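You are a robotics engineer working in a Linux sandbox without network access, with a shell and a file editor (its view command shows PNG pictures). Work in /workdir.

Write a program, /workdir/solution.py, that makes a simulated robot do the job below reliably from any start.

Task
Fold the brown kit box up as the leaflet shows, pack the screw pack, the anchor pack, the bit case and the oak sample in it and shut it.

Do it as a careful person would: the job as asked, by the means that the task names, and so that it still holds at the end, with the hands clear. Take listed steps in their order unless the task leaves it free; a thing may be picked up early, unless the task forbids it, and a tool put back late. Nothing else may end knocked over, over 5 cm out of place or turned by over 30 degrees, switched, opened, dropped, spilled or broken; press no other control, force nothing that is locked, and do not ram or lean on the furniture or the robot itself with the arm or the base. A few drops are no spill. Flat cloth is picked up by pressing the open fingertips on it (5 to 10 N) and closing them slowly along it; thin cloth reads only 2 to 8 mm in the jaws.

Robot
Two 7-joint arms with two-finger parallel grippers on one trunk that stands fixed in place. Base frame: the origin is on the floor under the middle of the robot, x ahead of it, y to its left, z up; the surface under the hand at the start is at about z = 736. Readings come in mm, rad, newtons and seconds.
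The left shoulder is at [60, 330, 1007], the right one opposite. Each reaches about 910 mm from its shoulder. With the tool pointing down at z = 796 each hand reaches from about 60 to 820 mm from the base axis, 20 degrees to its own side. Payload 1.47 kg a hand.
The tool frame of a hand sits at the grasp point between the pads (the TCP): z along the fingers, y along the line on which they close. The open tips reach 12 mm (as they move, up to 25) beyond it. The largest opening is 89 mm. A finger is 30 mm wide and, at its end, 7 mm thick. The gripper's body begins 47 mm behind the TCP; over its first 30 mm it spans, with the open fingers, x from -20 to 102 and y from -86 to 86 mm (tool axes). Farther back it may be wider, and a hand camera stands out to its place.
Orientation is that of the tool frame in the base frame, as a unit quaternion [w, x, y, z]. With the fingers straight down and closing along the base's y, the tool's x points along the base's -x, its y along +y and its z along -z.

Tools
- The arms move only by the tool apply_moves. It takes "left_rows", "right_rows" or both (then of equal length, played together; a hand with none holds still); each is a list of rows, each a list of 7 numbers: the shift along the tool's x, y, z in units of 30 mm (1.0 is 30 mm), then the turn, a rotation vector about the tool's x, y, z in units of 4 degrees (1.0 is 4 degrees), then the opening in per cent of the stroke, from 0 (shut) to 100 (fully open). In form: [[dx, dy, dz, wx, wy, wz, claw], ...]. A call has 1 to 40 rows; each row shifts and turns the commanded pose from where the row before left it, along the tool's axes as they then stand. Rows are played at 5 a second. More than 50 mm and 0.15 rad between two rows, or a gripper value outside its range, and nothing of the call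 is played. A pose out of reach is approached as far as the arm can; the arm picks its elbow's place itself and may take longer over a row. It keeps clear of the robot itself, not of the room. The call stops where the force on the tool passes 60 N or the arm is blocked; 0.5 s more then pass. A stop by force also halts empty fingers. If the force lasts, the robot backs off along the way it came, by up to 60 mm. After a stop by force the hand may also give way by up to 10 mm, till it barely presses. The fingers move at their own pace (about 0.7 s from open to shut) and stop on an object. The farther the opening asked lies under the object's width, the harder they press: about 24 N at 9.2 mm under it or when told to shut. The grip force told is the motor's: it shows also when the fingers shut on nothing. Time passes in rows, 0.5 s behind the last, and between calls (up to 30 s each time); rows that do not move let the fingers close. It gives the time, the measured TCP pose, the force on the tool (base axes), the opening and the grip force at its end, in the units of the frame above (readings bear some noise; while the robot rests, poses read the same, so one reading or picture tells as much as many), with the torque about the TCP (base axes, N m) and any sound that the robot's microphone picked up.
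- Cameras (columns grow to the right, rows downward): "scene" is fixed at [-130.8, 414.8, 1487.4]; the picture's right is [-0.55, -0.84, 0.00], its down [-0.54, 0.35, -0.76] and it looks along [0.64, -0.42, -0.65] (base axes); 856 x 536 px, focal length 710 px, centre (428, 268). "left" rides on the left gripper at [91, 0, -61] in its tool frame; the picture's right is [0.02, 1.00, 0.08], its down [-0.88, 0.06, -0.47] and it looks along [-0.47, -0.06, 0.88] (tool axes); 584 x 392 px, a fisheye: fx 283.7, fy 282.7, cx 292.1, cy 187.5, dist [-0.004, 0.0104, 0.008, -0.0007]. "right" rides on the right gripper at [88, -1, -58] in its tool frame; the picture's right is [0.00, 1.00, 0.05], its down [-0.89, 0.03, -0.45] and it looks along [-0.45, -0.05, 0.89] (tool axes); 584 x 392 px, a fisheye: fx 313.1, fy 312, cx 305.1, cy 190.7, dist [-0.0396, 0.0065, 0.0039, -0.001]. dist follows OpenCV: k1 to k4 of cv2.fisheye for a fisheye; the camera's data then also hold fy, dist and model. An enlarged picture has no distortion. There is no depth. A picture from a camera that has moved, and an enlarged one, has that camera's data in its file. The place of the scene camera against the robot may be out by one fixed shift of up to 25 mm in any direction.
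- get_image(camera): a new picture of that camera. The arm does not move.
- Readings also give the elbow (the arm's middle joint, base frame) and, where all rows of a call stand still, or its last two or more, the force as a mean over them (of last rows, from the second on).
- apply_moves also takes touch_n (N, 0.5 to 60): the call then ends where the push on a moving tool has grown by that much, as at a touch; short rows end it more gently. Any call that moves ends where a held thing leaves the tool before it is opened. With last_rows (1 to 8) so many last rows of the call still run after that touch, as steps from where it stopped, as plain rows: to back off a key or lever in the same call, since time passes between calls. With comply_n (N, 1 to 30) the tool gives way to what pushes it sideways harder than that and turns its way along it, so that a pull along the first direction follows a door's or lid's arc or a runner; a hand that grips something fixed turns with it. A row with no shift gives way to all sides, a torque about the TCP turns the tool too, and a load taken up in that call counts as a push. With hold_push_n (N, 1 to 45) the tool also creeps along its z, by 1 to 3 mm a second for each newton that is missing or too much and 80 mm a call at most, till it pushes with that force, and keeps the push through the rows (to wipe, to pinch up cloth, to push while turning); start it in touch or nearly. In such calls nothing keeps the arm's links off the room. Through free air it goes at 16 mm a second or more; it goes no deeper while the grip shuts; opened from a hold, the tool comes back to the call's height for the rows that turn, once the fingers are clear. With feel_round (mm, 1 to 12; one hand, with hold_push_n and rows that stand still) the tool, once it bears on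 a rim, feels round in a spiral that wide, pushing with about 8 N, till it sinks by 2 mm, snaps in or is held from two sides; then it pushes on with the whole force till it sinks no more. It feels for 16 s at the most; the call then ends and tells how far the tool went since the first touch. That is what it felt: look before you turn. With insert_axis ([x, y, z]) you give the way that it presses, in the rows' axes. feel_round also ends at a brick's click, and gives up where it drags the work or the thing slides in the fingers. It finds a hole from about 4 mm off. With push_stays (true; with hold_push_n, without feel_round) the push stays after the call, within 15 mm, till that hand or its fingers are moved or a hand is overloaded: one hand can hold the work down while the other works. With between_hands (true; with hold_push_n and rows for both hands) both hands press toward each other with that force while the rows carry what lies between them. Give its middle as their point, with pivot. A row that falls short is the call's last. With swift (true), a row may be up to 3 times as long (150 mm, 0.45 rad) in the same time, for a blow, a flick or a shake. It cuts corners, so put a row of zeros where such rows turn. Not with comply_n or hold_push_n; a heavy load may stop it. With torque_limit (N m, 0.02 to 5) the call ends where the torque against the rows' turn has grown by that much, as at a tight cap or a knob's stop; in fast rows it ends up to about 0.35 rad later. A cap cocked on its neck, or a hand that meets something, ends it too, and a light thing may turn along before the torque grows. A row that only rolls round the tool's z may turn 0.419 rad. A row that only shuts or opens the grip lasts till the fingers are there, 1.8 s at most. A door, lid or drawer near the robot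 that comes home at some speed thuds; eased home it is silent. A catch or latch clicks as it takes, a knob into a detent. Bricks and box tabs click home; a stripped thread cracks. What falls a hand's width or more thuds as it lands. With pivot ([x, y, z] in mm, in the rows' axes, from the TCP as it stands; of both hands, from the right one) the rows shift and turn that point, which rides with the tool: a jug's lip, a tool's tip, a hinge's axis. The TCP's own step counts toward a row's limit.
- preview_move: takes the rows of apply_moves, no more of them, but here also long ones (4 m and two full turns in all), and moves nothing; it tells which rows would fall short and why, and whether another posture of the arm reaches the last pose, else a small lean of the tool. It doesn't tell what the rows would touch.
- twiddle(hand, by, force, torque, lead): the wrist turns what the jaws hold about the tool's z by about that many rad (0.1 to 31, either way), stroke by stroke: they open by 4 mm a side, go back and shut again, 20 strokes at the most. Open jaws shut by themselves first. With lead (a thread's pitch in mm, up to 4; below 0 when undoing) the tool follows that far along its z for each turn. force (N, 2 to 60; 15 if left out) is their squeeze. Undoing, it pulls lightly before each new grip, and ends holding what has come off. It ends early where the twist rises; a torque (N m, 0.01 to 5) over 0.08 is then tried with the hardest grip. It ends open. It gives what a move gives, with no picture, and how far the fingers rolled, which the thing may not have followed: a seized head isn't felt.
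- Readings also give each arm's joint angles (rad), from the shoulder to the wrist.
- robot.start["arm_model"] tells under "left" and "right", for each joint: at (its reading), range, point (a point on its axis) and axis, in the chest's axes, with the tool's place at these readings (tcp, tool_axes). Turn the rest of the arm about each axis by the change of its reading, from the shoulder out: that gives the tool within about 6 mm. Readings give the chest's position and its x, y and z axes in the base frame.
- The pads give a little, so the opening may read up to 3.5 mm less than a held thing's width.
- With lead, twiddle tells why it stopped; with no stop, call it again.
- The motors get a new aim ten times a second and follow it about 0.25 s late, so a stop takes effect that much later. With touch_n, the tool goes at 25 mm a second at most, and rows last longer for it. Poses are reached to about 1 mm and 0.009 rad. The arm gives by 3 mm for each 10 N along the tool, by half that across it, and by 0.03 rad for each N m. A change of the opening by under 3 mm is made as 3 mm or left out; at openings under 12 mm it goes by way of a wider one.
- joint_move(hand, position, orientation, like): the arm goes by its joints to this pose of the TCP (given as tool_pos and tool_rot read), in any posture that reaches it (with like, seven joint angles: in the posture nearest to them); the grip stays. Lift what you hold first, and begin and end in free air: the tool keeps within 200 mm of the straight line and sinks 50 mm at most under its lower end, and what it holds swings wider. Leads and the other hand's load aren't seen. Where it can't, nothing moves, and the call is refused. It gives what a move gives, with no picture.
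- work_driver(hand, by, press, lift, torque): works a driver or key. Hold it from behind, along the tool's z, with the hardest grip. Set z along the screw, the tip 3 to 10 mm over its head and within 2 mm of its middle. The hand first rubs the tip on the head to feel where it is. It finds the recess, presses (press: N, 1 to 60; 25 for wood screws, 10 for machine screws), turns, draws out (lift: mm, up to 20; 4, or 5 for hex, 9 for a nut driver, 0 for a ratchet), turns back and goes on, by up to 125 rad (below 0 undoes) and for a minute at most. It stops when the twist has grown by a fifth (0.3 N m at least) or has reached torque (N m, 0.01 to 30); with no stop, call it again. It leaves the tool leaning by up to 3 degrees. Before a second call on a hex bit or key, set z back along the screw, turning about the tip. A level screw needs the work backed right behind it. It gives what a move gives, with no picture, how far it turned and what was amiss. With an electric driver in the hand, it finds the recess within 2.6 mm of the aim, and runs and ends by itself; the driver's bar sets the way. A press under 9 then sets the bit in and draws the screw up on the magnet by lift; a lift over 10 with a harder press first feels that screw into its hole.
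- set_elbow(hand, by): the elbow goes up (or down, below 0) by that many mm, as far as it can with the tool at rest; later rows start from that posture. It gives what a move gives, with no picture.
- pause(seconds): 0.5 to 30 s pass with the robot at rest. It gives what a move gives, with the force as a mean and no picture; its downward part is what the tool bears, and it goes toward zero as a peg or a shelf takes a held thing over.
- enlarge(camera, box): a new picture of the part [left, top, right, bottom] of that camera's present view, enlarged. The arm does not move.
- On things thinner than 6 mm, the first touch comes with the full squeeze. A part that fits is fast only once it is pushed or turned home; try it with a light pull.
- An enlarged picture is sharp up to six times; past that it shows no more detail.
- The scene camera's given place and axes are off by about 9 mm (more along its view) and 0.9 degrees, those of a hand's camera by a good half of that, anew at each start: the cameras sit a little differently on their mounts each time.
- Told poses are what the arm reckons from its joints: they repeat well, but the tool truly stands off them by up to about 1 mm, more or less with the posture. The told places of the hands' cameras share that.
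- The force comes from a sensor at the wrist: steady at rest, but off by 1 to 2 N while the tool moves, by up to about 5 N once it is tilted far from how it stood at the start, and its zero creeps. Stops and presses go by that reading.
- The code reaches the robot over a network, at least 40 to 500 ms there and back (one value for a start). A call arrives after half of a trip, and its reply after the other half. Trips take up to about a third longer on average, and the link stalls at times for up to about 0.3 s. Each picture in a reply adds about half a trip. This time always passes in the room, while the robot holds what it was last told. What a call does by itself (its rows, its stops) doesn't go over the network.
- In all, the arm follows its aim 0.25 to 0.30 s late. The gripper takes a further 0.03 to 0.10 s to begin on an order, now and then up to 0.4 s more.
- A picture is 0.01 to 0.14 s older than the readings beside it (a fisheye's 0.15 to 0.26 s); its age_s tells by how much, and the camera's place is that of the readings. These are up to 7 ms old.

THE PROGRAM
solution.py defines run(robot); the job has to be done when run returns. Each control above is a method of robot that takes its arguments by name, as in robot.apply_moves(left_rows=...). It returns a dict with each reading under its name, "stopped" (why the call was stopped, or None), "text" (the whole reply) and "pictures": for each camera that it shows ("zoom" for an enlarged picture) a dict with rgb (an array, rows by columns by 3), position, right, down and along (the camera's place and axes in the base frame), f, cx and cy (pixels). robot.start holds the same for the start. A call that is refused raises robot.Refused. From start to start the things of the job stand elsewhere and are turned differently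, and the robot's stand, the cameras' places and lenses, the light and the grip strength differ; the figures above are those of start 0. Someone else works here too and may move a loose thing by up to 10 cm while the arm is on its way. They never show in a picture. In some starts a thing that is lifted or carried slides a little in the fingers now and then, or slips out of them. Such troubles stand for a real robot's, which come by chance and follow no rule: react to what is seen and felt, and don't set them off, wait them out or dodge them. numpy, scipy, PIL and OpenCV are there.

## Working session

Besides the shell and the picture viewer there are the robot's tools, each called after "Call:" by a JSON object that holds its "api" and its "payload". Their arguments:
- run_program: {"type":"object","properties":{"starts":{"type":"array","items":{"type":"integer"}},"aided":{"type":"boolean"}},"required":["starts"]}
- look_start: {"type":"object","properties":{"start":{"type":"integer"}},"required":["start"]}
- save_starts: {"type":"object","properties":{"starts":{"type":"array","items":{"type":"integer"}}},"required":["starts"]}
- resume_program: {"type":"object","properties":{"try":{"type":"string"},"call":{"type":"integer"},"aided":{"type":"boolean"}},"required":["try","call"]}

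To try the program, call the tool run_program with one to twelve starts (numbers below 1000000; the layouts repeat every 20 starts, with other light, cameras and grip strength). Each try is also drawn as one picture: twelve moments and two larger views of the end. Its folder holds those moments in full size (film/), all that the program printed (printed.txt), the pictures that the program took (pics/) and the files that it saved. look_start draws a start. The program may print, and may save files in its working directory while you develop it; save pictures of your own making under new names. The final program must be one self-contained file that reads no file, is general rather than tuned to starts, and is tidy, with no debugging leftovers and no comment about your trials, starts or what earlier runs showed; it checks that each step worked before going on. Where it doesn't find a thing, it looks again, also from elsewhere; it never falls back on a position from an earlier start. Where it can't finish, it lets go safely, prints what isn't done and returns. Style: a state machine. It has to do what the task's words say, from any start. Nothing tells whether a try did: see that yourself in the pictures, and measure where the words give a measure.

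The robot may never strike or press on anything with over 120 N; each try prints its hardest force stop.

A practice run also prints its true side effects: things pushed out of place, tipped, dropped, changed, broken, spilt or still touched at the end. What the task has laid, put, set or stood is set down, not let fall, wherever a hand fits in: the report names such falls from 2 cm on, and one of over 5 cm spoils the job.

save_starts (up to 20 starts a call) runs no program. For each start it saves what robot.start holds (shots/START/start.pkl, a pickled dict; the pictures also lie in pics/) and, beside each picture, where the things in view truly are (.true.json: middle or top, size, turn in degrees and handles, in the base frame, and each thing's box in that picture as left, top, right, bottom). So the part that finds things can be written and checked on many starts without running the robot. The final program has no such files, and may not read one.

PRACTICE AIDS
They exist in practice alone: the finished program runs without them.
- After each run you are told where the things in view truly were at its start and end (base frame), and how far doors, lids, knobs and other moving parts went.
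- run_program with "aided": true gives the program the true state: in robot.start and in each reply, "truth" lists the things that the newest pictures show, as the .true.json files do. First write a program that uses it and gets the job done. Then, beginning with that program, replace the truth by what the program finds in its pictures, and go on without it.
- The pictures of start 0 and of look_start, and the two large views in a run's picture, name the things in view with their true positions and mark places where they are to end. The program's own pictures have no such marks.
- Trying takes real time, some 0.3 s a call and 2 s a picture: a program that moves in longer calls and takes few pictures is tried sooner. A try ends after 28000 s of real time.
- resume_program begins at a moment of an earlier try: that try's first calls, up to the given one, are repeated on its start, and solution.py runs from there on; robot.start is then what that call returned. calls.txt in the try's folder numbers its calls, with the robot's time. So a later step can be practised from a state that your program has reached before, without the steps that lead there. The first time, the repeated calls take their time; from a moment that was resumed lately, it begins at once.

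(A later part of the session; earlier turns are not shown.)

```bash
cd /workdir; sed -n '/== crease_inner/,/!! TROUBLE/p' runs/074_start300/log.txt | tail -42 | cut -c1-150; echo; sed -n '/== roll_front/,/== lock/p' runs/070_start260/log.txt | sed -n '10,36p' | cut -c1-130
```

```text
241 locate:4 F [1. -115.5 129.9] f[0 0 1] w16 E[-2 0 -1]0 
242 locate:4 F [-0.6 -126. 149.1] f[0 0 0] w0 E[-2 0 -1]0 
243 locate:5 get_image E[-2 0 -1]0 
 fit share 0.78 sp 0.25 at [449.3 28.8 181. ] e++=85 e-+=86 e+-=82 e--=82 s+=76 s-=76 front=45 top=45
== roll_front_wall call 243 t 513 E[0 1 -1]-0 fw=44 iw=0 lbe=89 lfe=78 ls=74 rbe=90 rfe=80 rs=74 wt=46
244 let_go:2 B [5.8 47.6 47.2] f[0 -1 0] w32 E[1 1 -1]-0 
245 let_go:2 B [-0. 125.5 149.6] f[0 -1 0] w0 E[1 1 -1]-0 
246 grip_wall:3 B [106.3 9.6 115.1] f[0 0 0] w58 E[1 1 -1]-0 
247 grip_wall:4 B [106.2 7.4 16.4] f[0 0 0] w18 rs=77 E[-4 1 -1]-1 
248 grip_wall:5 B [106.3 7.8 16.9] f[0 0 0] w3 rfe=87 rs=90 E[0 0 -1]-0 
249 roll_front_wall:7 B [105.4 6.9 16.7] f[1 -2 7] w3 E[-1 -1 -1]-0 
250 locate:2 get_image E[-1 -1 -1]-0 
251 locate:4 F [0.3 -124.3 149.8] f[-1 0 0] w0 E[-1 0 -1]-0 
252 locate:5 get_image E[-1 0 -1]-0 
 fit share 0.59 sp 0.49 at [449.6 30. 181.6] e++=88 e-+=89 e+-=82 e--=84 s+=92 s-=74 front=45 top=44
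253 roll_front_wall:25 F [1.2 -124.2 150. ] f[0 0 1] w0 E[0 1 -1]-1 
254 roll_front_wall:25 F [-0.1 -125.5 150.3] f[-1 1 1] w0 E[0 0 -1]-1 
255 roll_front_wall:25 F [-37.6 -132.6 129.2] f[0 0 0] w37 E[0 1 -1]-1 
256 roll_front_wall:25 F [-77.7 -143.5 114.4] f[0 0 1] w74 E[0 1 -1]-1 
257 roll_front_wall:25 F [-93.1 -147.2 61.2] f[0 0 1] w87 E[0 1 -1]-1 
258 roll_front_wall:27 F [-93.1 -87.6 63.7] f[0 -1 1] w87 fw=59 iw=3 wt=60 E[0 2 -1]-1 
259 roll_front_wall:35 F [-83.9 -90.2 63. ] f[-2 -1 3] w70 lfe=86 ls=87 E[1 2 -1]-1 
260 roll_front_wall:35 F [-81.9 -62.2 58.9] f[-2 -1 2] w65 fw=72 iw=5 lfe=89 ls=92 rfe=89 wt=73 E[1 4 -1]-1 
261 roll_front_wall:35 F [-83.1 -46.2 52.9] f[-1 -1 1] w60 fw=82 iw=7 wt=83 E[0 5 -1]-2 
262 roll_front_wall:35 F [-83.7 -45.4 50.6] f[0 0 3] w60 ls=90 wt=89 E[0 5 -1]-2 
263 roll_front_wall:35 F [-84.1 -53.3 50.4] f[0 0 5] w68 fw=84 ls=88 E[0 4 -1]-1 
264 roll_front_wall:35 F [-78.8 -68.1 49.8] f[0 0 4] w79 wt=87 E[0 3 -1]-1 
265 roll_front_wall:35 F [-68.3 -76.5 50.2] f[-1 0 3] w79 E[0 3 -1]-1 
266 roll_front_wall:35 F [-47.2 -70.4 50.3] f[-2 0 3] w58 E[1 3 -1]-1 
267 roll_front_wall:35 F [-36.1 -63. 50.2] f[-3 -1 3] w51 fw=86 lfe=92 wt=84 E[1 3 -1]-1 
268 roll_front_wall:35 F [-34.9 -54. 47.8] f[0 -2 2] w57 fw=90 lfe=96 wt=78 E[0 4 -1]-1 
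269 roll_front_wall:35 F [-35.7 -54.9 38.7] f[1 -1 4] w57 iw=9 ls=90 wt=90 E[0 4 -1]-2 
270 roll_front_wall:35 F [-35.6 -54.8 31.5] f[3 0 7] w54 iw=14 lfe=93 wt=98 E[0 4 -1]-2 
271 roll_front_wall:35 F [-35.9 -58.3 27.4] f[3 1 8] w45 iw=31 E[-1 4 -1]-2 
272 roll_front_wall:35 F [-36.7 -63.4 23.9] f[3 1 8] w35 iw=51 lfe=91 E[-1 4 -1]-1 
273 roll_front_wall:35 F [-37.6 -66.4 21.7] f[1 2 8] w29 iw=56 E[-1 4 -1]-1 
274 roll_front_wall:35 F [-36.7 -67.8 20.5] f[-1 4 8] w22 iw=59 E[-1 1 -1]-1 
275 roll_front_wall:35 F [-36.8 -68. 15.8] f[1 5 14] w29 E[-1 1 -1]-1 
276 roll_front_wall:35 F [-36.6 -69.7 14.4] f[1 7 20] w41 iw=62 wt=96 E[-1 0 -1]0 
277 roll_front_wall:35 F [-36.5 -72.3 14.4] f[2 12 22] w40 iw=64 E[-1 -3 -1]0 
278 roll_front_wall:35 F [-36.3 -75.7 17.2] f[5 11 32] w29 iw=70 wt=90 E[-1 -4 -1]0 
!! TROUBLE roll_front_wall the inner wall jammed

174 locate:5 get_image E[-1 -3 -1]0 
 fit share 0.61 sp 0.95 at [451.1 51.4 181. ] e++=88 e-+=88 e+-=82 e--=79 s+=92 s-=73 front=47 top=46
175 roll_front_wall:25 F [0.4 -123.7 149.9] f[0 0 0] w0 E[-2 -1 -1]-0 
176 roll_front_wall:25 F [-0.4 -126.3 150.1] f[0 0 0] w0 E[-2 -1 -1]-0 
177 roll_front_wall:25 F [-37.8 -130. 129.1] f[0 0 0] w37 E[-2 -1 -1]-0 
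178 roll_front_wall:25 F [-78.1 -138.1 116.7] f[0 0 0] w76 E[-2 -1 -1]-0 
179 roll_front_wall:25 F [-93.2 -141.3 63.1] f[0 0 0] w87 E[-2 -1 -1]-0 
180 roll_front_wall:27 F [-93.3 -87.6 63.4] f[0 -1 1] w88 fw=63 iw=2 lfe=79 wt=57 E[-2 -1 -1]-0 
181 roll_front_wall:35 F [-83.3 -90.2 63.6] f[-2 -1 0] w71 lfe=88 ls=90 E[-2 -1 -1]-0 
182 roll_front_wall:35 F [-83.4 -63.4 59.5] f[-2 -2 1] w66 fw=78 iw=4 ls=92 rfe=89 wt=68 E[-2 0 -1]-0 
183 roll_front_wall:35 F [-83.7 -45.3 52.9] f[-1 -3 3] w62 fw=88 iw=7 lfe=90 wt=77 E[-2 0 -1]-0 
184 roll_front_wall:35 F [-83.1 -43.9 51.3] f[-3 0 2] w61 wt=82 E[-2 0 -1]-0 
185 roll_front_wall:35 F [-83.3 -52.6 50.2] f[-1 0 4] w66 ls=89 wt=84 E[-2 0 -1]-0 
186 roll_front_wall:35 F [-79.8 -70.1 50.2] f[-1 0 3] w79 wt=86 E[-2 0 -1]-0 
187 roll_front_wall:35 F [-68. -75.4 49.7] f[-1 0 3] w79 lfe=92 wt=84 E[-2 0 -1]-0 
188 roll_front_wall:35 F [-47.7 -70.2 50.6] f[-2 0 3] w59 lfe=90 E[-2 0 -1]-0 
189 roll_front_wall:35 F [-36.3 -62.8 50.4] f[-2 -1 3] w50 fw=90 lfe=93 wt=82 E[-2 0 -1]-0 
190 roll_front_wall:35 F [-34.7 -54.3 47.7] f[1 -2 4] w57 wt=79 E[-2 0 -1]-0 
191 roll_front_wall:35 F [-35. -54.4 38.3] f[2 -1 4] w58 iw=11 wt=88 E[-2 0 -1]-0 
192 roll_front_wall:35 F [-36.2 -56. 30.8] f[3 0 6] w53 iw=16 wt=96 E[-2 0 -1]-0 
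193 roll_front_wall:35 F [-37.2 -58.1 27.8] f[3 0 6] w45 iw=24 lfe=91 wt=98 E[-2 0 -1]-0 
194 roll_front_wall:35 F [-37.8 -63.2 24.1] f[0 2 5] w35 iw=39 E[-2 0 -1]-0 
195 roll_front_wall:35 F [-37.3 -65.6 21.7] f[-3 3 4] w28 iw=49 E[-2 0 -1]-0 
196 roll_front_wall:35 F [-36.6 -69.5 19.7] f[-3 4 4] w22 iw=60 E[-2 -1 -1]-0 
197 roll_front_wall:35 F [-34.7 -70.5 13.5] f[0 3 7] w30 E[-2 -1 -1]-0 
198 roll_front_wall:35 F [-34.9 -71.8 12.1] f[6 3 14] w37 iw=62 wt=96 E[-2 -1 -1]-0 
199 roll_front_wall:35 F [-34.9 -72.1 12.2] f[6 7 15] w36 E[-2 -1 -1]-0 
```

```bash
cd /workdir && ls runs | tail -15 && wc -l src/*.py && cat dev/b
```

```text
071_start284
071_start288
072_start284
073_start289
073_start298
074_start300
074_start304
074_start305
074_start306
074_start307
074_start311
074_start312
074_start314
074_start316
074_start317
   81 src/a_base.py
  141 src/b_model.py
  382 src/c_vision.py
  314 src/d_robot.py
  717 src/e_job.py
   43 src/z_run.py
 1678 total
#!/usr/bin/env python3
"""dev/b [final] [retry] [stop=state] [from=RUNDIR:state[:first]]"""
import sys,glob,base64,zlib,pickle,os
os.chdir('/workdir'); src=''.join(open(f).read() for f in sorted(glob.glob('src/*.py'))); o={}
for a in sys.argv[1:]:
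    k,_,v=a.partition('='); o[k]=v or True
if 'from' in o:
    d,st,*fi=o['from'].split(':'); d=glob.glob(f'runs/{d}')[0]; raw=open(f'{d}/state_{st}.pkl','rb').read()
    o['first']=fi[0] if fi else st; o['blob']=base64.b64encode(zlib.compress(raw)).decode(); print('resume',d,'call',pickle.loads(raw)[-1])
if 'final' not in o: src+=f'\n_OPT={o!r}\n'+open('dev/hook.py').read()
open('solution.py','w').write(src); compile(src,'s','exec')
```

```bash
cd /workdir && cat src/e_job.py
```

```text
# ---------------------------------------------------------------- the job

EARS = [('ear', s, e) for e in SIDES for s in SIDES]
SIDE_WALLS, WINGS = [[(part, s) for s in SIDES] for part in ('side', 'wing')]
LID_PARTS = ['back', 'lid', 'flap', *WINGS]
LID_GRIP = 32
PARK = 260, 250
PLACE_DOUBT = {'x': 15, 'y': 15, 'yaw': 5}


class Wall:
    """A wall that is raised about its crease by the pad of a hand's outer finger."""

    def __init__(self, hand, crease, away, camera):
        self.hand, self.crease, self.away, self.camera = hand, crease, away, camera

    def pad(self, out, up, lean=6, claw=100):
        tip = self.crease + self.away * out + Z * up
        return tool_at(tip, pointing(self.camera, self.away * lean), claw, self.away)

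    def on(self, angle, radius, lean=8, claw=100):
        """The pad against the outer face of the wall when that stands at this angle."""
        out, up = polar(angle, radius) + polar(angle - 90, CARD / 2)
        return self.pad(out, up + CARD / 2, lean, claw)

    def point(self, folds, lengths, outside=0):
        """Where a chain of panels ends that begins with the wall; or a point that far outside its end."""
        out, up = chain(folds, lengths, outside)
        return self.crease + self.away * out + Z * (up + CARD / 2)

    def pinch(self, folds, lengths, claw=0):
        """The fingers along both faces of the last of a chain of panels."""
        return tool_at(self.point(folds, lengths), pointing(self.camera, self.away * (90 - sum(folds))), claw)

    def fork(self, radius, folds, lengths):
        """One pad on the outer face of the wall, and the other on that of the last of a chain of panels."""
        outer = chain(folds[:1], [radius], CARD / 2)
        span = (chain(folds, lengths, CARD / 2) - outer) * (-1, 1)
        return self.pad(outer[0], outer[1] + CARD / 2, bearing(span), norm(span) / STROKE)

    def arc(self, radius, *angles):
        """Goals that take the pad, from where it is, along an arc like this one."""
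        steps = [polar(angle, radius) - polar(angles[0], radius) for angle in angles[1:]]
        return self.hand.shifted(*[self.away * out + Z * up for out, up in steps])

    def pad_distance(self):
        return (self.hand.tip(self.away) - self.crease) @ self.away

    def pry(self, length):
        """Push on the edge of the flat wall and lift it by friction, so that it springs back to just off the table."""
        hand = self.hand
        hand.travel(self.pad(length + 6, 80))
        hand.move(self.pad(length + 6, 7), step=35)
        # An arm that pushes away from its shoulder sags on the table, unless it pushes upward too.
        rise = 0.4 * max(0, self.away @ unit((hand.site().into(hand.shoulder) - hand.tip()) * (1, 1, 0)))
        for force in (14, 14, 16, 16, 18):
            free = hand.force
            hand.touch(hand.tip(self.away)[2] + 5, step=2)
            inward = -6 * self.away - Z * max(0, 1 - (hand.force - free)[2] / 4)
            hand.push(-self.away, 4, *hand.shifted(inward / 2, inward), wait=2)
            hand.push(unit(Z * rise - self.away), force, wait=7)
            edge = max(self.pad_distance(), length - 5)
            hand.move(*self.arc(length, 0, 4, 9, 15, 21, 28, 35, 41), wait=5)
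            lifted = norm(hand.force - free) > 1.5
            hand.move(self.pad(edge + 16, length * sin(41)), self.pad(edge + 16, 8), self.pad(edge + 8, 4), step=25)
            if lifted:
                return
        raise Trouble('the edge of the card did not lift')

    def seize(self, length, radius):
        """With the pad under the edge of a flap of this length: lift the flap and grip it `radius` from the crease."""
        hand = self.hand
        hand.move(*[self.on(a, length - 18, lean) for a, lean in ((16, 40), (28, 48), (40, 50))], step=12)
        hand.move(self.on(40, length - 18, 50, 25), self.on(40, radius, 50, 25), self.pinch([40], [radius], 15), step=8)
        hand.jaws(0)
        if not hand.grips(CARD):
            raise Trouble('the card was not gripped')


def polar(angle, radius):
    return radius * np.array([cos(angle), sin(angle)])


def chain(folds, lengths, outside=0):
    """Where a chain of panels ends, as (out, up) from its first crease; or a point that far outside the end."""
    return sum(map(polar, np.cumsum(folds), lengths)) + polar(sum(folds) - 90, outside)


class Load(namedtuple('Load', 'hand thing grip width')):
    """A thing in a hand; `grip` is the hand's pose in the thing's frame, and `width` the opening at which it holds."""

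    def thing_now(self):
        frame = self.hand.pose * self.grip.inverse()
        return self.thing.changed({**dict(zip('xyz', frame.origin)), 'yaw': bearing(frame.axes[:, 0])})

    def held(self):
        return self.hand.claw == 0 and abs(self.hand.width - self.width) < 8

    def check(self):
        if not self.held():
            raise Trouble(f'the {self.thing.name} slipped from the fingers')

    def plain(self):
        """Whether it is held from straight above, across its middle."""
        return abs(self.grip.axes[0, 0]) > 0.99 and abs(self.grip.origin[0]) < 1


class Bench:
    """What is known of the table and what lies on it, and the means of looking at the box and holding it."""

    def __init__(self, robot):
        self.link = Link(robot)
        self.box = self.table = self.holder = None
        self.hands = [Hand(self.link, name, self.site) for name in ('left', 'right')]
        self.front_hand, self.back_hand = self.hands
        self.far = -X
        self.things, self.packed = {}, {}
        self.load = None

    def site(self):
        return self.box.frame if self.box else Frame()

    def end(self, hand):
        """The way from the box's middle to this hand's own end of it."""
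        return -Y if hand is self.front_hand else Y

    def together(self, paths, **options):
        self.link.move({hand: hand.placed(goals) for hand, goals in paths.items()}, **options)

    def note(self, values):
        self.box = self.box.changed(values)

    def look_with_both(self, x, y, spread, z, camera, lean):
        """Pictures from both hands, which stand mirrored about y; the arguments are the left hand's, in the room."""
        goals = {hand: [tool_at((x, y + hand.side * spread, z), pointing(*np.multiply((camera, lean), (1, hand.side))))]
                 for hand in self.hands}
        self.link.move(goals, wait=3, **FREE_AIR)
        return [self.link.look(hand.name) for hand in self.hands]

    def note_things(self, views, fallen=None):
        """Update where the things lie that show in these views, and return those.  `fallen` is sought in the box."""
        sightings = [thing for view in views for name in THINGS if name not in self.packed
                     for thing in (spot_in_box if name == fallen else spot_on_table)(view, self.box, name)
                     if thing.distance(self.things.get(name, thing)) < 200]
        seen = {}
        for thing in sorted(sightings, key=lambda thing: thing.misfit(self.things)):
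            taken = any(thing.distance(other) < 12 for other in self.packed.values())
            if not taken and all(other.gap(thing.frame.origin) > 8 for other in seen.values()):
                seen.setdefault(thing.name, thing)
        self.things.update(seen)
        return seen

    def lookout(self, hand, x=0, height=150):
        end = self.end(hand)
        return tool_at(self.far * x + end * 125 + Z * height, pointing(end, end * 8))

    def parked(self, hand):
        return norm(hand.tip() - self.end(hand) * PARK[0] - Z * PARK[1]) < 25

    def park(self, hand):
        if not self.parked(hand):
            hand.cruise(tool_at(self.end(hand) * PARK[0] + Z * PARK[1], pointing(self.far + self.end(hand))))

    def look(self, hand):
        view = self.link.look(hand.name)
        if self.load:
            view.hide(self.load.thing_now())
        return view

    def recognise(self, views, folds=()):
        """Update the box's place and the angles of the named folds; tells whether it was seen."""
        known = self.box
        loose = [name for name in (*EARS, *SIDE_WALLS) if known[name] > 5 and known['inner'] < 45]
        loose += LID_PARTS if known['back'] > 5 else []
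        doubts = {**PLACE_DOUBT, **{name: 6 for name in (*loose, *folds)}}
        from_above = [view for view in views if view.told.origin[2] > known['z'] + 120]
        for shifts in ({}, {'x': 24, 'y': 24, 'yaw': 6}):
            guess = climb(known, from_above, {**shifts, **{name: 12 for name in folds}})
            box, share, spread = fit(guess, views, doubts, (10, 6, 4, 3))
            if share > 0.38 and max(spread['x'], spread['y']) < 1:
                self.note({name: box[name] for name in (*PLACE_DOUBT, *folds)})
                return True
        return False

    def locate(self, hand, *folds):
        """Look at the box with this hand, from several places if need be."""
        views = [self.look(self.other(hand))]
        for x, height in ((0, 150), (-70, 200), (40, 170)):
            hand.travel(self.lookout(hand, x, height), wait=2)
            views.append(self.look(hand))
            if self.recognise(views, folds):
                return
        raise Trouble('the box was not seen as expected')

    def other(self, hand):
        return self.back_hand if hand is self.front_hand else self.front_hand

    def drag(self, needs):
        """Slide the blank, lightly held between a pad at either end, until its place meets the needs."""
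        for _ in range(3):
            place = choose_place(self.box, self.table, needs)
            if place is self.box:
                return
            self.let_go()
            ends = {}
            for hand, panel in ((self.front_hand, 'inner'), (self.back_hand, 'flap')):
                y = self.box.panels()[panel][1][0 if panel == 'inner' else 1, 1]
                spots = np.array([(x, y, 0) for x in ((0, -15, 15) if panel == 'inner' else (0, -30, 30, -55, 55))])
                finger = [self.box.frame.out(spots + self.end(hand) * 10)]
                room = np.minimum(self.table.clearance(finger), 30) + np.minimum(self.table.margin(finger), 20) / 4
                ends[hand] = Wall(hand, spots[np.argmax(room)], self.end(hand), self.far)
            self.together({hand: [end.pad(6, 90)] for hand, end in ends.items()}, **FREE_AIR)
            self.together({hand: [end.pad(6, 8)] for hand, end in ends.items()}, step=30)
            heights = {hand: hand.tip(end.away)[2] - 0.6 if hand.touch(13, step=2) else 0 for hand, end in ends.items()}
            shift = self.box.frame.into(place.frame.origin)
            stages = [Frame(shift * t, turn(Z, t * (place['yaw'] - self.box['yaw']))) for t in np.linspace(0, 1, 9)]
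            way = [(stages[0], 6), *[(stage, -3.5) for stage in stages], (stages[-1], 5)]
            self.together({hand: [Goal(stage * end.pad(out, heights[hand]).frame) for stage, out in way]
                           for hand, end in ends.items()}, step=10)
            self.box = place
            self.together({hand: hand.shifted(Z * 100) for hand in ends}, step=30)
            self.together({hand: [self.lookout(hand)] for hand in ends}, **FREE_AIR)
            self.locate(self.front_hand)

    def hold(self, hand, brace=vec()):
        """Press the floor of the box on the table with this hand's open fingers, braced by a shift against a coming push."""
        if self.holder is hand and not brace.any():
            return
        self.let_go()
        end = self.end(hand)
        spot, lean, claw = (40, 25, 80) if hand is self.front_hand else (self.box['d'] / 2 - 32, 33, 70)
        if self.box['ear', 1, 1]:
            claw = min(claw, (self.box['w'] - 2 * self.box['h'] - 72) / STROKE)
        above, near = [tool_at(end * spot + Z * z, pointing(end, end * lean), claw) for z in (85, 20)]
        hand.travel(above)
        hand.move(near, step=35)
        if not hand.touch(25, step=4):
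            raise Trouble('the floor of the box was not felt')
        hand.push(-Z, 38, *[Goal()] * 5, *hand.shifted(brace), step=4, wait=3, push_stays=True)
        self.holder = hand
        self.locate(self.other(hand))

    def let_go(self):
        if self.holder:
            self.holder.travel(*self.holder.shifted(Z * 20, Z * 100), self.lookout(self.holder))
        self.holder = None


class Job(Bench):
    """The states of the job.  Each returns when its result is confirmed, or raises Trouble."""

    def survey(self):
        table_z, self.box = 740, None
        for hand in self.hands:
            hand.jump(tool_at((450, 50 + hand.side * 420, table_z + 270), pointing((0, hand.side))).frame)
        ends = self.look_with_both(450, 50, 420, table_z + 270, (0, 1), (0, 0))
        views = self.look_with_both(450, 50, 230, table_z + 270, (0, 1), (0, 0))
        views += self.look_with_both(510, 50, 220, table_z + 220, (1, 0), (-22, 0))
        mounts = [self.link.mounts[hand.name] for hand in self.hands]
        doubts = {**PLACE_DOUBT, 'z': 15, 'w': 15, 'd': 15, 'h': 5}
        box = fit(spot_blank(views, table_z), views, doubts, (16, 16, 10, 6, 4), mounts)[0]
        x, y, z = box.frame.out(Y * 60)
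        views += self.look_with_both(min(x, 560), y, 150, z + 130, (0, 1), (0, 10))
        box, share, _ = fit(box, views, doubts, (8, 5, 3, 3), mounts)
        if share < 0.45:
            raise Trouble('the flat box was not found')
        self.box = box
        self.far = X * np.sign(cos(box['yaw']))
        self.front_hand, self.back_hand = self.hands[::-int(self.far[0])]

        hand = self.front_hand
        hand.move(*[tool_at((0, -40, z), pointing(-Y)) for z in (60, 14)], step=30)
        if not hand.touch(22, step=2):
            raise Trouble('the flat box was not felt')
        felt = box.changed({'z': box['z'] + hand.tip()[2] - CARD})
        hand.travel(*hand.shifted(Z * 30), self.lookout(hand))
        self.box = fit(felt, views, {**doubts, 'z': 0.2}, (4, 3, 3), mounts)[0]
        self.note_things(views + ends)
        self.table = TableMap(views + ends, self.box, self.things)

    def side_wall(self, away):
        return Wall(self.front_hand, away * self.box['w'] / 2 - Y * 30, away, -Y)

    def fold_side(self, away):
        w, _, h = self.box.size
        hand, name = self.front_hand, ('side', int(away[0]))
        wall = self.side_wall(away)
        edge = away[0] * (w / 2 + h)
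        self.drag(Needs([(hand, wall.pad(h + 16, 80))], [(edge, y, 50) for y in (-50, 0)], [(edge + away[0] * 10, -30, 25)]))
        self.hold(self.back_hand, away * 10 - self.far * 6)
        if self.box[name] < 10:
            wall.pry(h)
            free = hand.force
            hand.push(-away, 6, wait=7)
            wall.crease += away * (wall.pad_distance() - (h - 3))
            hand.push(-away, 6, *wall.arc(h, 14, 20, 27, 34, 41, 49, 57, 65), step=10)
        else:
            hand.travel(wall.pad(h + 10, 80), wall.pad(h + 10, 5))
            free = hand.force
            hand.move(wall.pad(h - 8, 5), *[wall.on(a, h - 10) for a in (20, 40, 60)], step=10)
< truncated lines 301-424 >
...wait=6)
        hand.move(*hand.shifted(Z * 45))
        if self.link.clicks < 2:
            raise Trouble('the tabs did not click into their slots')

    def grip_front_wall(self):
        self.front_hand.grip_wall(vec(0, (WALL_TOP - self.box['d']) / 2, 14), pointing(self.far), WALL_TOP + CARD)

    def back_wall(self):
        return Wall(self.back_hand, Y * self.box['d'] / 2, Y, self.far)

    def raise_back_wall(self):
        """Tip the box so that a finger gets under the lid, and raise the back wall by the lid."""
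        _, d, h = self.box.size
        front, hand, wall = self.front_hand, self.back_hand, self.back_wall()
        length = 2 * h + d - 19
        if hand.grips(CARD):
            hand.release()
        self.park(hand)
        self.locate(front)
        self.grip_front_wall()
        upright = front.here
        hand.travel(wall.pad(length + 20, 130, 30), wall.pad(length + 20, 40, 40))
        front.move(Goal(about(-Y * (d + CARD) / 2, X, 13) * upright), swing=3)
        hand.move(wall.pad(length - 28, 40, 40))
        front.move(Goal(upright), swing=3)
        wall.seize(length, h + d - LID_GRIP)
        hand.move(*[wall.pinch((a, 7), (h, d - LID_GRIP)) for a in (45, 55, 65, 75, 85, 92)], wait=10)
        hand.move(*[wall.pinch((a, 10), (h, d - LID_GRIP)) for a in (80, 70, 58, 47)])
        if not hand.grips(CARD):
            raise Trouble('the lid slipped from the fingers')
        self.note({'back': 47, 'lid': 10})

    def wing_path(self, s):
        """Goals that lead the shut fingers to a wing's edge, and goals that fold the wing flat and leave it."""
        w, d, h = self.box.size
        slope = self.box['back'] + self.box['lid']
        out, up = chain((self.box['back'], self.box['lid']), (h, (d + 21) / 2))
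        crease, inward = vec(s * (w / 2 - 4.5), d / 2 + out, up + CARD / 2), vec(0, -sin(slope), cos(slope))

        def behind(angle, radius, lean_out, lean_own):
            along, normal = s * X * cos(angle) + inward * sin(angle), inward * cos(angle) - s * X * sin(angle)
            return against(crease, along, normal, pointing(-Y, (s * lean_out, -lean_own)), radius, max(h - 9, radius + 1))

        edge = crease + s * X * (h - 9) - 24 * inward - 8 * np.cross(inward, X)
        approach = [tool_at(tip, pointing(-Y, (s * 14, -22))) for tip in
                    ((s * (w / 2 + 55), 40, 125), edge + s * X * 20, edge + s * X * 8)]
        sweep = [behind(a, h - 20, *lean) for a, *lean in
                 ((80, 12, 22), (100, 6, 22), (120, 0, 24), (140, 0, 28), (158, 0, 30), (175, 0, 30))]
        leave = [*sweep[-2:1:-1], behind(90, h - 20, 0, 18), behind(70, h + 10, 0, 18),
                 tool_at((s * 120, 20, 135), pointing(-Y, -Y * 20))]
        return approach, [(h - 9) * (s * X * (cos(a) - 1) + inward * sin(a)) for a in range(10, 61, 10)], sweep, leave

    def fold_wings(self):
        hand = self.front_hand
        reach = [(hand, goal) for approach, _, sweep, _ in map(self.wing_path, SIDES) for goal in approach[:2] + sweep]
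        self.slide(Needs(reach, [(self.far[0] * (self.box['w'] / 2 + 60), y, 20) for y in (40, 170)]))
        hand.release()
        hand.travel(tool_at((0, -40, 140), pointing(-Y)))
        for s in SIDES:
            if self.box['wing', s] < 75:
                approach, lift, sweep, leave = self.wing_path(s)
                hand.travel(*approach[:2])
                free = hand.force
                hand.push(-s * X, 4, approach[2], wait=7)
                hand.move(*hand.shifted(*lift))
                hand.move(*sweep[:3], step=12)
                hand.move(*sweep[3:], step=12, wait=8)
                resisted = norm(hand.force - free) > 1.5
                hand.move(*leave)
                if not resisted:
                    raise Trouble('a wing of the lid did not fold')
                self.note({('wing', s): 92})

    def grip_lid(self):
        _, d, h = self.box.size
        hand, wall = self.back_hand, self.back_wall()
        if not hand.grips(CARD):
            folds = self.box['back'], self.box['lid']
            hand.travel(wall.pinch(folds, (h, d + 80), 100))
            hand.move(*[wall.pinch(folds, (h, d + by), claw) for by, claw in ((0, 100), (0, 20), (-LID_GRIP, 20))])
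            hand.jaws(0)
            if not hand.grips(CARD):
                raise Trouble('the lid was not gripped')
            hand.move(wall.pinch((47, 10), (h, d - LID_GRIP)))
            self.note({'back': 47, 'lid': 10})

    def slide(self, needs):
        """Take the box by its front wall and its lid, and slide it to a place that meets the needs."""
        self.grip_front_wall()
        self.grip_lid()
        place = choose_place(self.box, self.table, needs)
        if place is not self.box:
            grips = {hand: [Goal(hand.here)] for hand in self.hands}
            self.box = place
            self.together(grips, step=15, swing=3)

    def fold_flap(self):
        """Bring the box to where it can be packed and may stay, and crease the flap of the lid."""
        w, d, h = self.box.size
        hand, wall, lengths = self.back_hand, self.back_wall(), (h, d - 10, 6)
        over_far_side = tool_at(self.far * (w / 2 - 45) + Z * 130, pointing(self.far))
        self.slide(Needs([(each, over_far_side) for each in self.hands], [(x * w / 2, d / 2 + 190, 40) for x in (-1, 0, 1)],
                         [(s * w / 2, e * d / 2, 30) for s in SIDES for e in SIDES]))
        hand.jaws(15)
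        hand.move(wall.pinch((47, 10, 0), lengths, 15))
        hand.jaws(0)
        hand.move(*[wall.pinch(folds, lengths) for folds in ((44, 8, 25), (40, 7, 50), (36, 6, 70), (33, 5, 88))], step=8, wait=3)
        gripped = hand.grips(CARD)
        hand.move(*[wall.pinch(folds, lengths) for folds in ((38, 7, 65), (42, 8, 42))], step=8)
        hand.release()
        self.front_hand.release()
        if not gripped:
            raise Trouble('the flap slipped from the fingers')
        self.note({'back': 39, 'lid': 3, 'flap': 43})
        self.park(hand)
        self.locate(self.front_hand, 'back', 'lid')

    def search(self, name):
        """Look for a thing all over the table, and then in the box, into which it may have fallen."""
        for hand in self.hands:
            self.park(hand)
        for x, spread, lean in ((510, 300, 38), (400, 430, 28), (380, 200, 28), (580, 210, 44), (560, 430, 38)):
            if name in self.note_things(self.look_with_both(x, 50, spread, self.box['z'] + 240, (1, 0), (-lean, 0))):
                return
        self.park(self.back_hand)
        self.front_hand.cruise(tool_at(Z * 160, pointing(self.far), 100))
        if name not in self.note_things([self.look(self.front_hand)], name):
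            raise Trouble(f'the {name} was not found')

    def close_in(self, thing):
        """Close in on a thing in two looks and grip it.  Returns the load, or None if it has to be tried anew."""
        hand = self.hands[int(thing['y'] < 0)]
        others = [other for other in (*self.things.values(), *self.packed.values()) if other is not thing]

        def clearance(points):
            return np.min([np.abs(self.box.gap(points)) - 2 * WALL_TOP, *[other.gap(points) for other in others]])

        def over(back, claw=None):
            return Goal(self.site().inverse() * thing.frame * grip.stance * Frame(-Z * back), claw)

        grip = choose_grip(hand, thing, clearance, np.vstack([self.box.rim(), self.table.fences()]))
        self.park(self.other(hand))
        hand.cruise(over(130, 100))
        if not (thing := self.confirm(hand, thing)):
            return None
        hand.move(over(50), step=30, wait=2)
        if not (thing := self.confirm(hand, thing)):
            return None
        hand.move(over(50, grip.opening / STROKE), wait=2)
        if hand.move(over(0), step=5, touch_n=5):
            hand.draw_back(10)
        hand.jaws(0)
        if hand.width < 12:
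            return None
        return Load(hand, self.things.pop(thing.name), grip.squared, hand.width)

    def confirm(self, hand, expected):
        """The thing as this hand sees it now, if it lies about as expected."""
        fallen = expected.name if self.box.contains(expected) else None
        thing = self.note_things([self.look(hand)], fallen).get(expected.name)
        if not thing:
            del self.things[expected.name]
            return None
        turned = wrap(thing['yaw'] - expected['yaw'], 180)
        if abs(turned) > 15 or thing.distance(expected) > 25:
            return None
        return thing.changed({'yaw': expected['yaw'] + turned})

    def pick(self, name):
        """Lift a thing, unless it has fallen into the box where the fingers have no room."""
        for _ in range(5):
            if name not in self.things:
                self.search(name)
            try:
                self.load = self.close_in(self.things[name])
            except Trouble:
                self.things.pop(name, None)
                raise
            if self.load:
                self.load.hand.draw_back(50)
                self.load.check()
                return
        if name not in self.things or not self.box.contains(self.things[name]):
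            raise Trouble(f'the {name} could not be gripped')

    def lower(self, place, shifts=((0, 0),)):
        """Lower the load to a place (in the box's frame) until it rests, and let go.  Shifts dodge what is in the way."""
        load, hand = self.load, self.load.hand
        for shift in shifts:
            above, below = [Goal(Frame((*shift, z)) * place * load.grip) for z in (27, -5)]
            hand.move(above, step=25)
            load.check()
            hand.move(below, step=3, touch_n=4)
            height = hand.here.origin[2] - (place * load.grip).origin[2]
            if height < 8:
                break
        if height > 22:
            raise Trouble(f'something is in the way of the {load.thing.name}')
        hand.push(-Z, 3, wait=4)
        thing = load.thing_now().changed({'z': self.box['z'] + place.origin[2]})
        self.load = None
        hand.release(8)
        return thing

    def set_aside(self):
        """Set the load down on the table, where it can be gripped from above."""
        hand, thing = self.load.hand, self.load.thing_now()
        spot = choose_spot(hand, self.table, self.box.rim())
        place = self.site().inverse() * Frame(spot, thing.frame.axes)
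        hand.cruise(Goal(Frame(Z * 50) * place * self.load.grip))
        self.things[thing.name] = self.lower(place)

    def slot(self, thing):
        """Where a thing goes on the box's floor: three side by side, and the bit case across behind them."""
        w, d, _ = self.box.size
        known = {**self.things, **self.packed, thing.name: thing}
        screws, anchors, bits, oak = [(known[n]['length'], known[n]['width']) if n in known else THINGS[n][:2] for n in THINGS]
        side = w / 2 - np.clip((w - screws[1] - anchors[1] - oak[1]) / 2 - 13, 17, 24)
        slack = d - 26 - screws[0] - bits[1]
        row, middle = 17 + slack / 4 + (screws[0] - d) / 2, (anchors[1] - screws[1]) / 2
        x, y, yaw = dict(zip(THINGS, ((side - screws[1] / 2, row, 90), (anchors[1] / 2 - side, row, 90),
                                      (middle, (d - bits[1]) / 2 - 9 - slack / 4, 0), (middle, row, 90))))[thing.name]
        return Frame((x, y, CARD), turn(Z, yaw))

    def pack(self, name):
        self.pick(name)
        if self.load and not self.load.plain():
            self.set_aside()
            self.pick(name)
        if not self.load:
            print(f'The {name} slipped into the box and was left where it fell.')
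            self.packed[name] = self.things.pop(name)
            return
        hand, thing, grip, width = self.load
        place = self.slot(thing.changed({'width': width + 1}))
        if (place * grip).axes[:, 0] @ (self.far + self.end(hand)) < 0:
            place = place * Frame(axes=turn(Z, 180))
        hand.cruise(Goal(Frame(Z * 140 - place.origin) * place * grip))
        self.load.check()
        if not self.recognise([self.look(each) for each in self.hands]):
            self.park(self.back_hand)
            self.locate(self.front_hand)
            self.park(self.other(hand))
            hand.cruise(Goal(Frame(Z * 140) * place * grip))
        hand.travel(Goal(Frame(Z * (self.box['h'] + 20)) * place * grip))
        self.packed[name] = self.lower(place, ((0, 0), (4, 3), (-4, 3), (0, -5), (0, 0)))

    def shut_lid(self):
        """One hand swings the lid over; the other first backs the box up and then leads the flap in behind the front wall."""
        _, d, h = self.box.size
        front, back, wall = self.front_hand, self.back_hand, self.back_wall()

        def backstop(out, up):
            return tool_at((0, -d / 2 - out, up), pointing(self.far, -Y * 56))

        def behind(a, lid, claw, off):
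            return tool_at(wall.point((a, lid), (h, 66), off), pointing(self.far, Y * 52), claw, -Y)

        def fork(lid):
            return wall.fork(h - 7, (90, lid), (h, 66))

        def on_flap(lid, flap, short, off=0):
            """The fingertips on the flap, `short` of its free edge."""
            off += CARD / 2 + 5 * abs(sin(lid + flap - 135))
            return tool_at(wall.point((90, lid, flap), (h, d - 10, h - 9 - short), off), pointing(self.far, -Y * 45))

        self.park(back)
        self.locate(front)
        front.travel(backstop(40, 90), backstop(20, h - 14))
        front.move(backstop(5, h - 14))
        back.travel(tool_at((0, d / 2 + 230, 220), pointing(self.far, Y * 30)),
                    tool_at((0, d / 2 + 220, 50), pointing(self.far, Y * 52)))
        back.move(behind(30, 0, 0, 12), behind(41, 8, 0, 8), behind(60, 15, 20, 7), behind(78, 30, 50, 5), behind(88, 45, 70, 3))
        back.move(fork(55), step=8)
        front.move(backstop(45, 40), tool_at((0, -d / 2 - 45, h + 120), pointing(self.far, -Y * 45)), on_flap(55, 43, 11, 20), step=30)
        free = front.force
        for folds in ((55, 43, 11), (55, 60, 11), (56, 80, 11), (57, 100, 12), (59, 110, 14)):
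            front.move(on_flap(*folds), step=8)
        for above_wall, flap, short in ((20, 108, 14), (6, 106, 14), (-4, 104, 15), (-14, 98, 22)):
            lid, give = np.degrees(np.arccos((h - 9 + above_wall) / (d - 10))), 0.5 * (front.force - free)[1]
            self.together({front: [on_flap(lid, flap, short, give)], back: [fork(lid)]}, step=6, swing=3)
        front.move(*front.shifted((0, -25, 5)))
        for lid in (85, 90, 92):
            back.move(fork(lid), step=4)
        back.move(*back.shifted((0, 5, 5), (0, 40, 100)))
        self.note({name: 90 for name in LID_PARTS})
        self.park(back)
        front.move(*front.shifted((0, -20, 80)))
        self.locate(front, 'back', 'lid')
        self.park(front)
        if self.box['back'] + self.box['lid'] < 172:
            raise Trouble('the lid did not stay shut')
```

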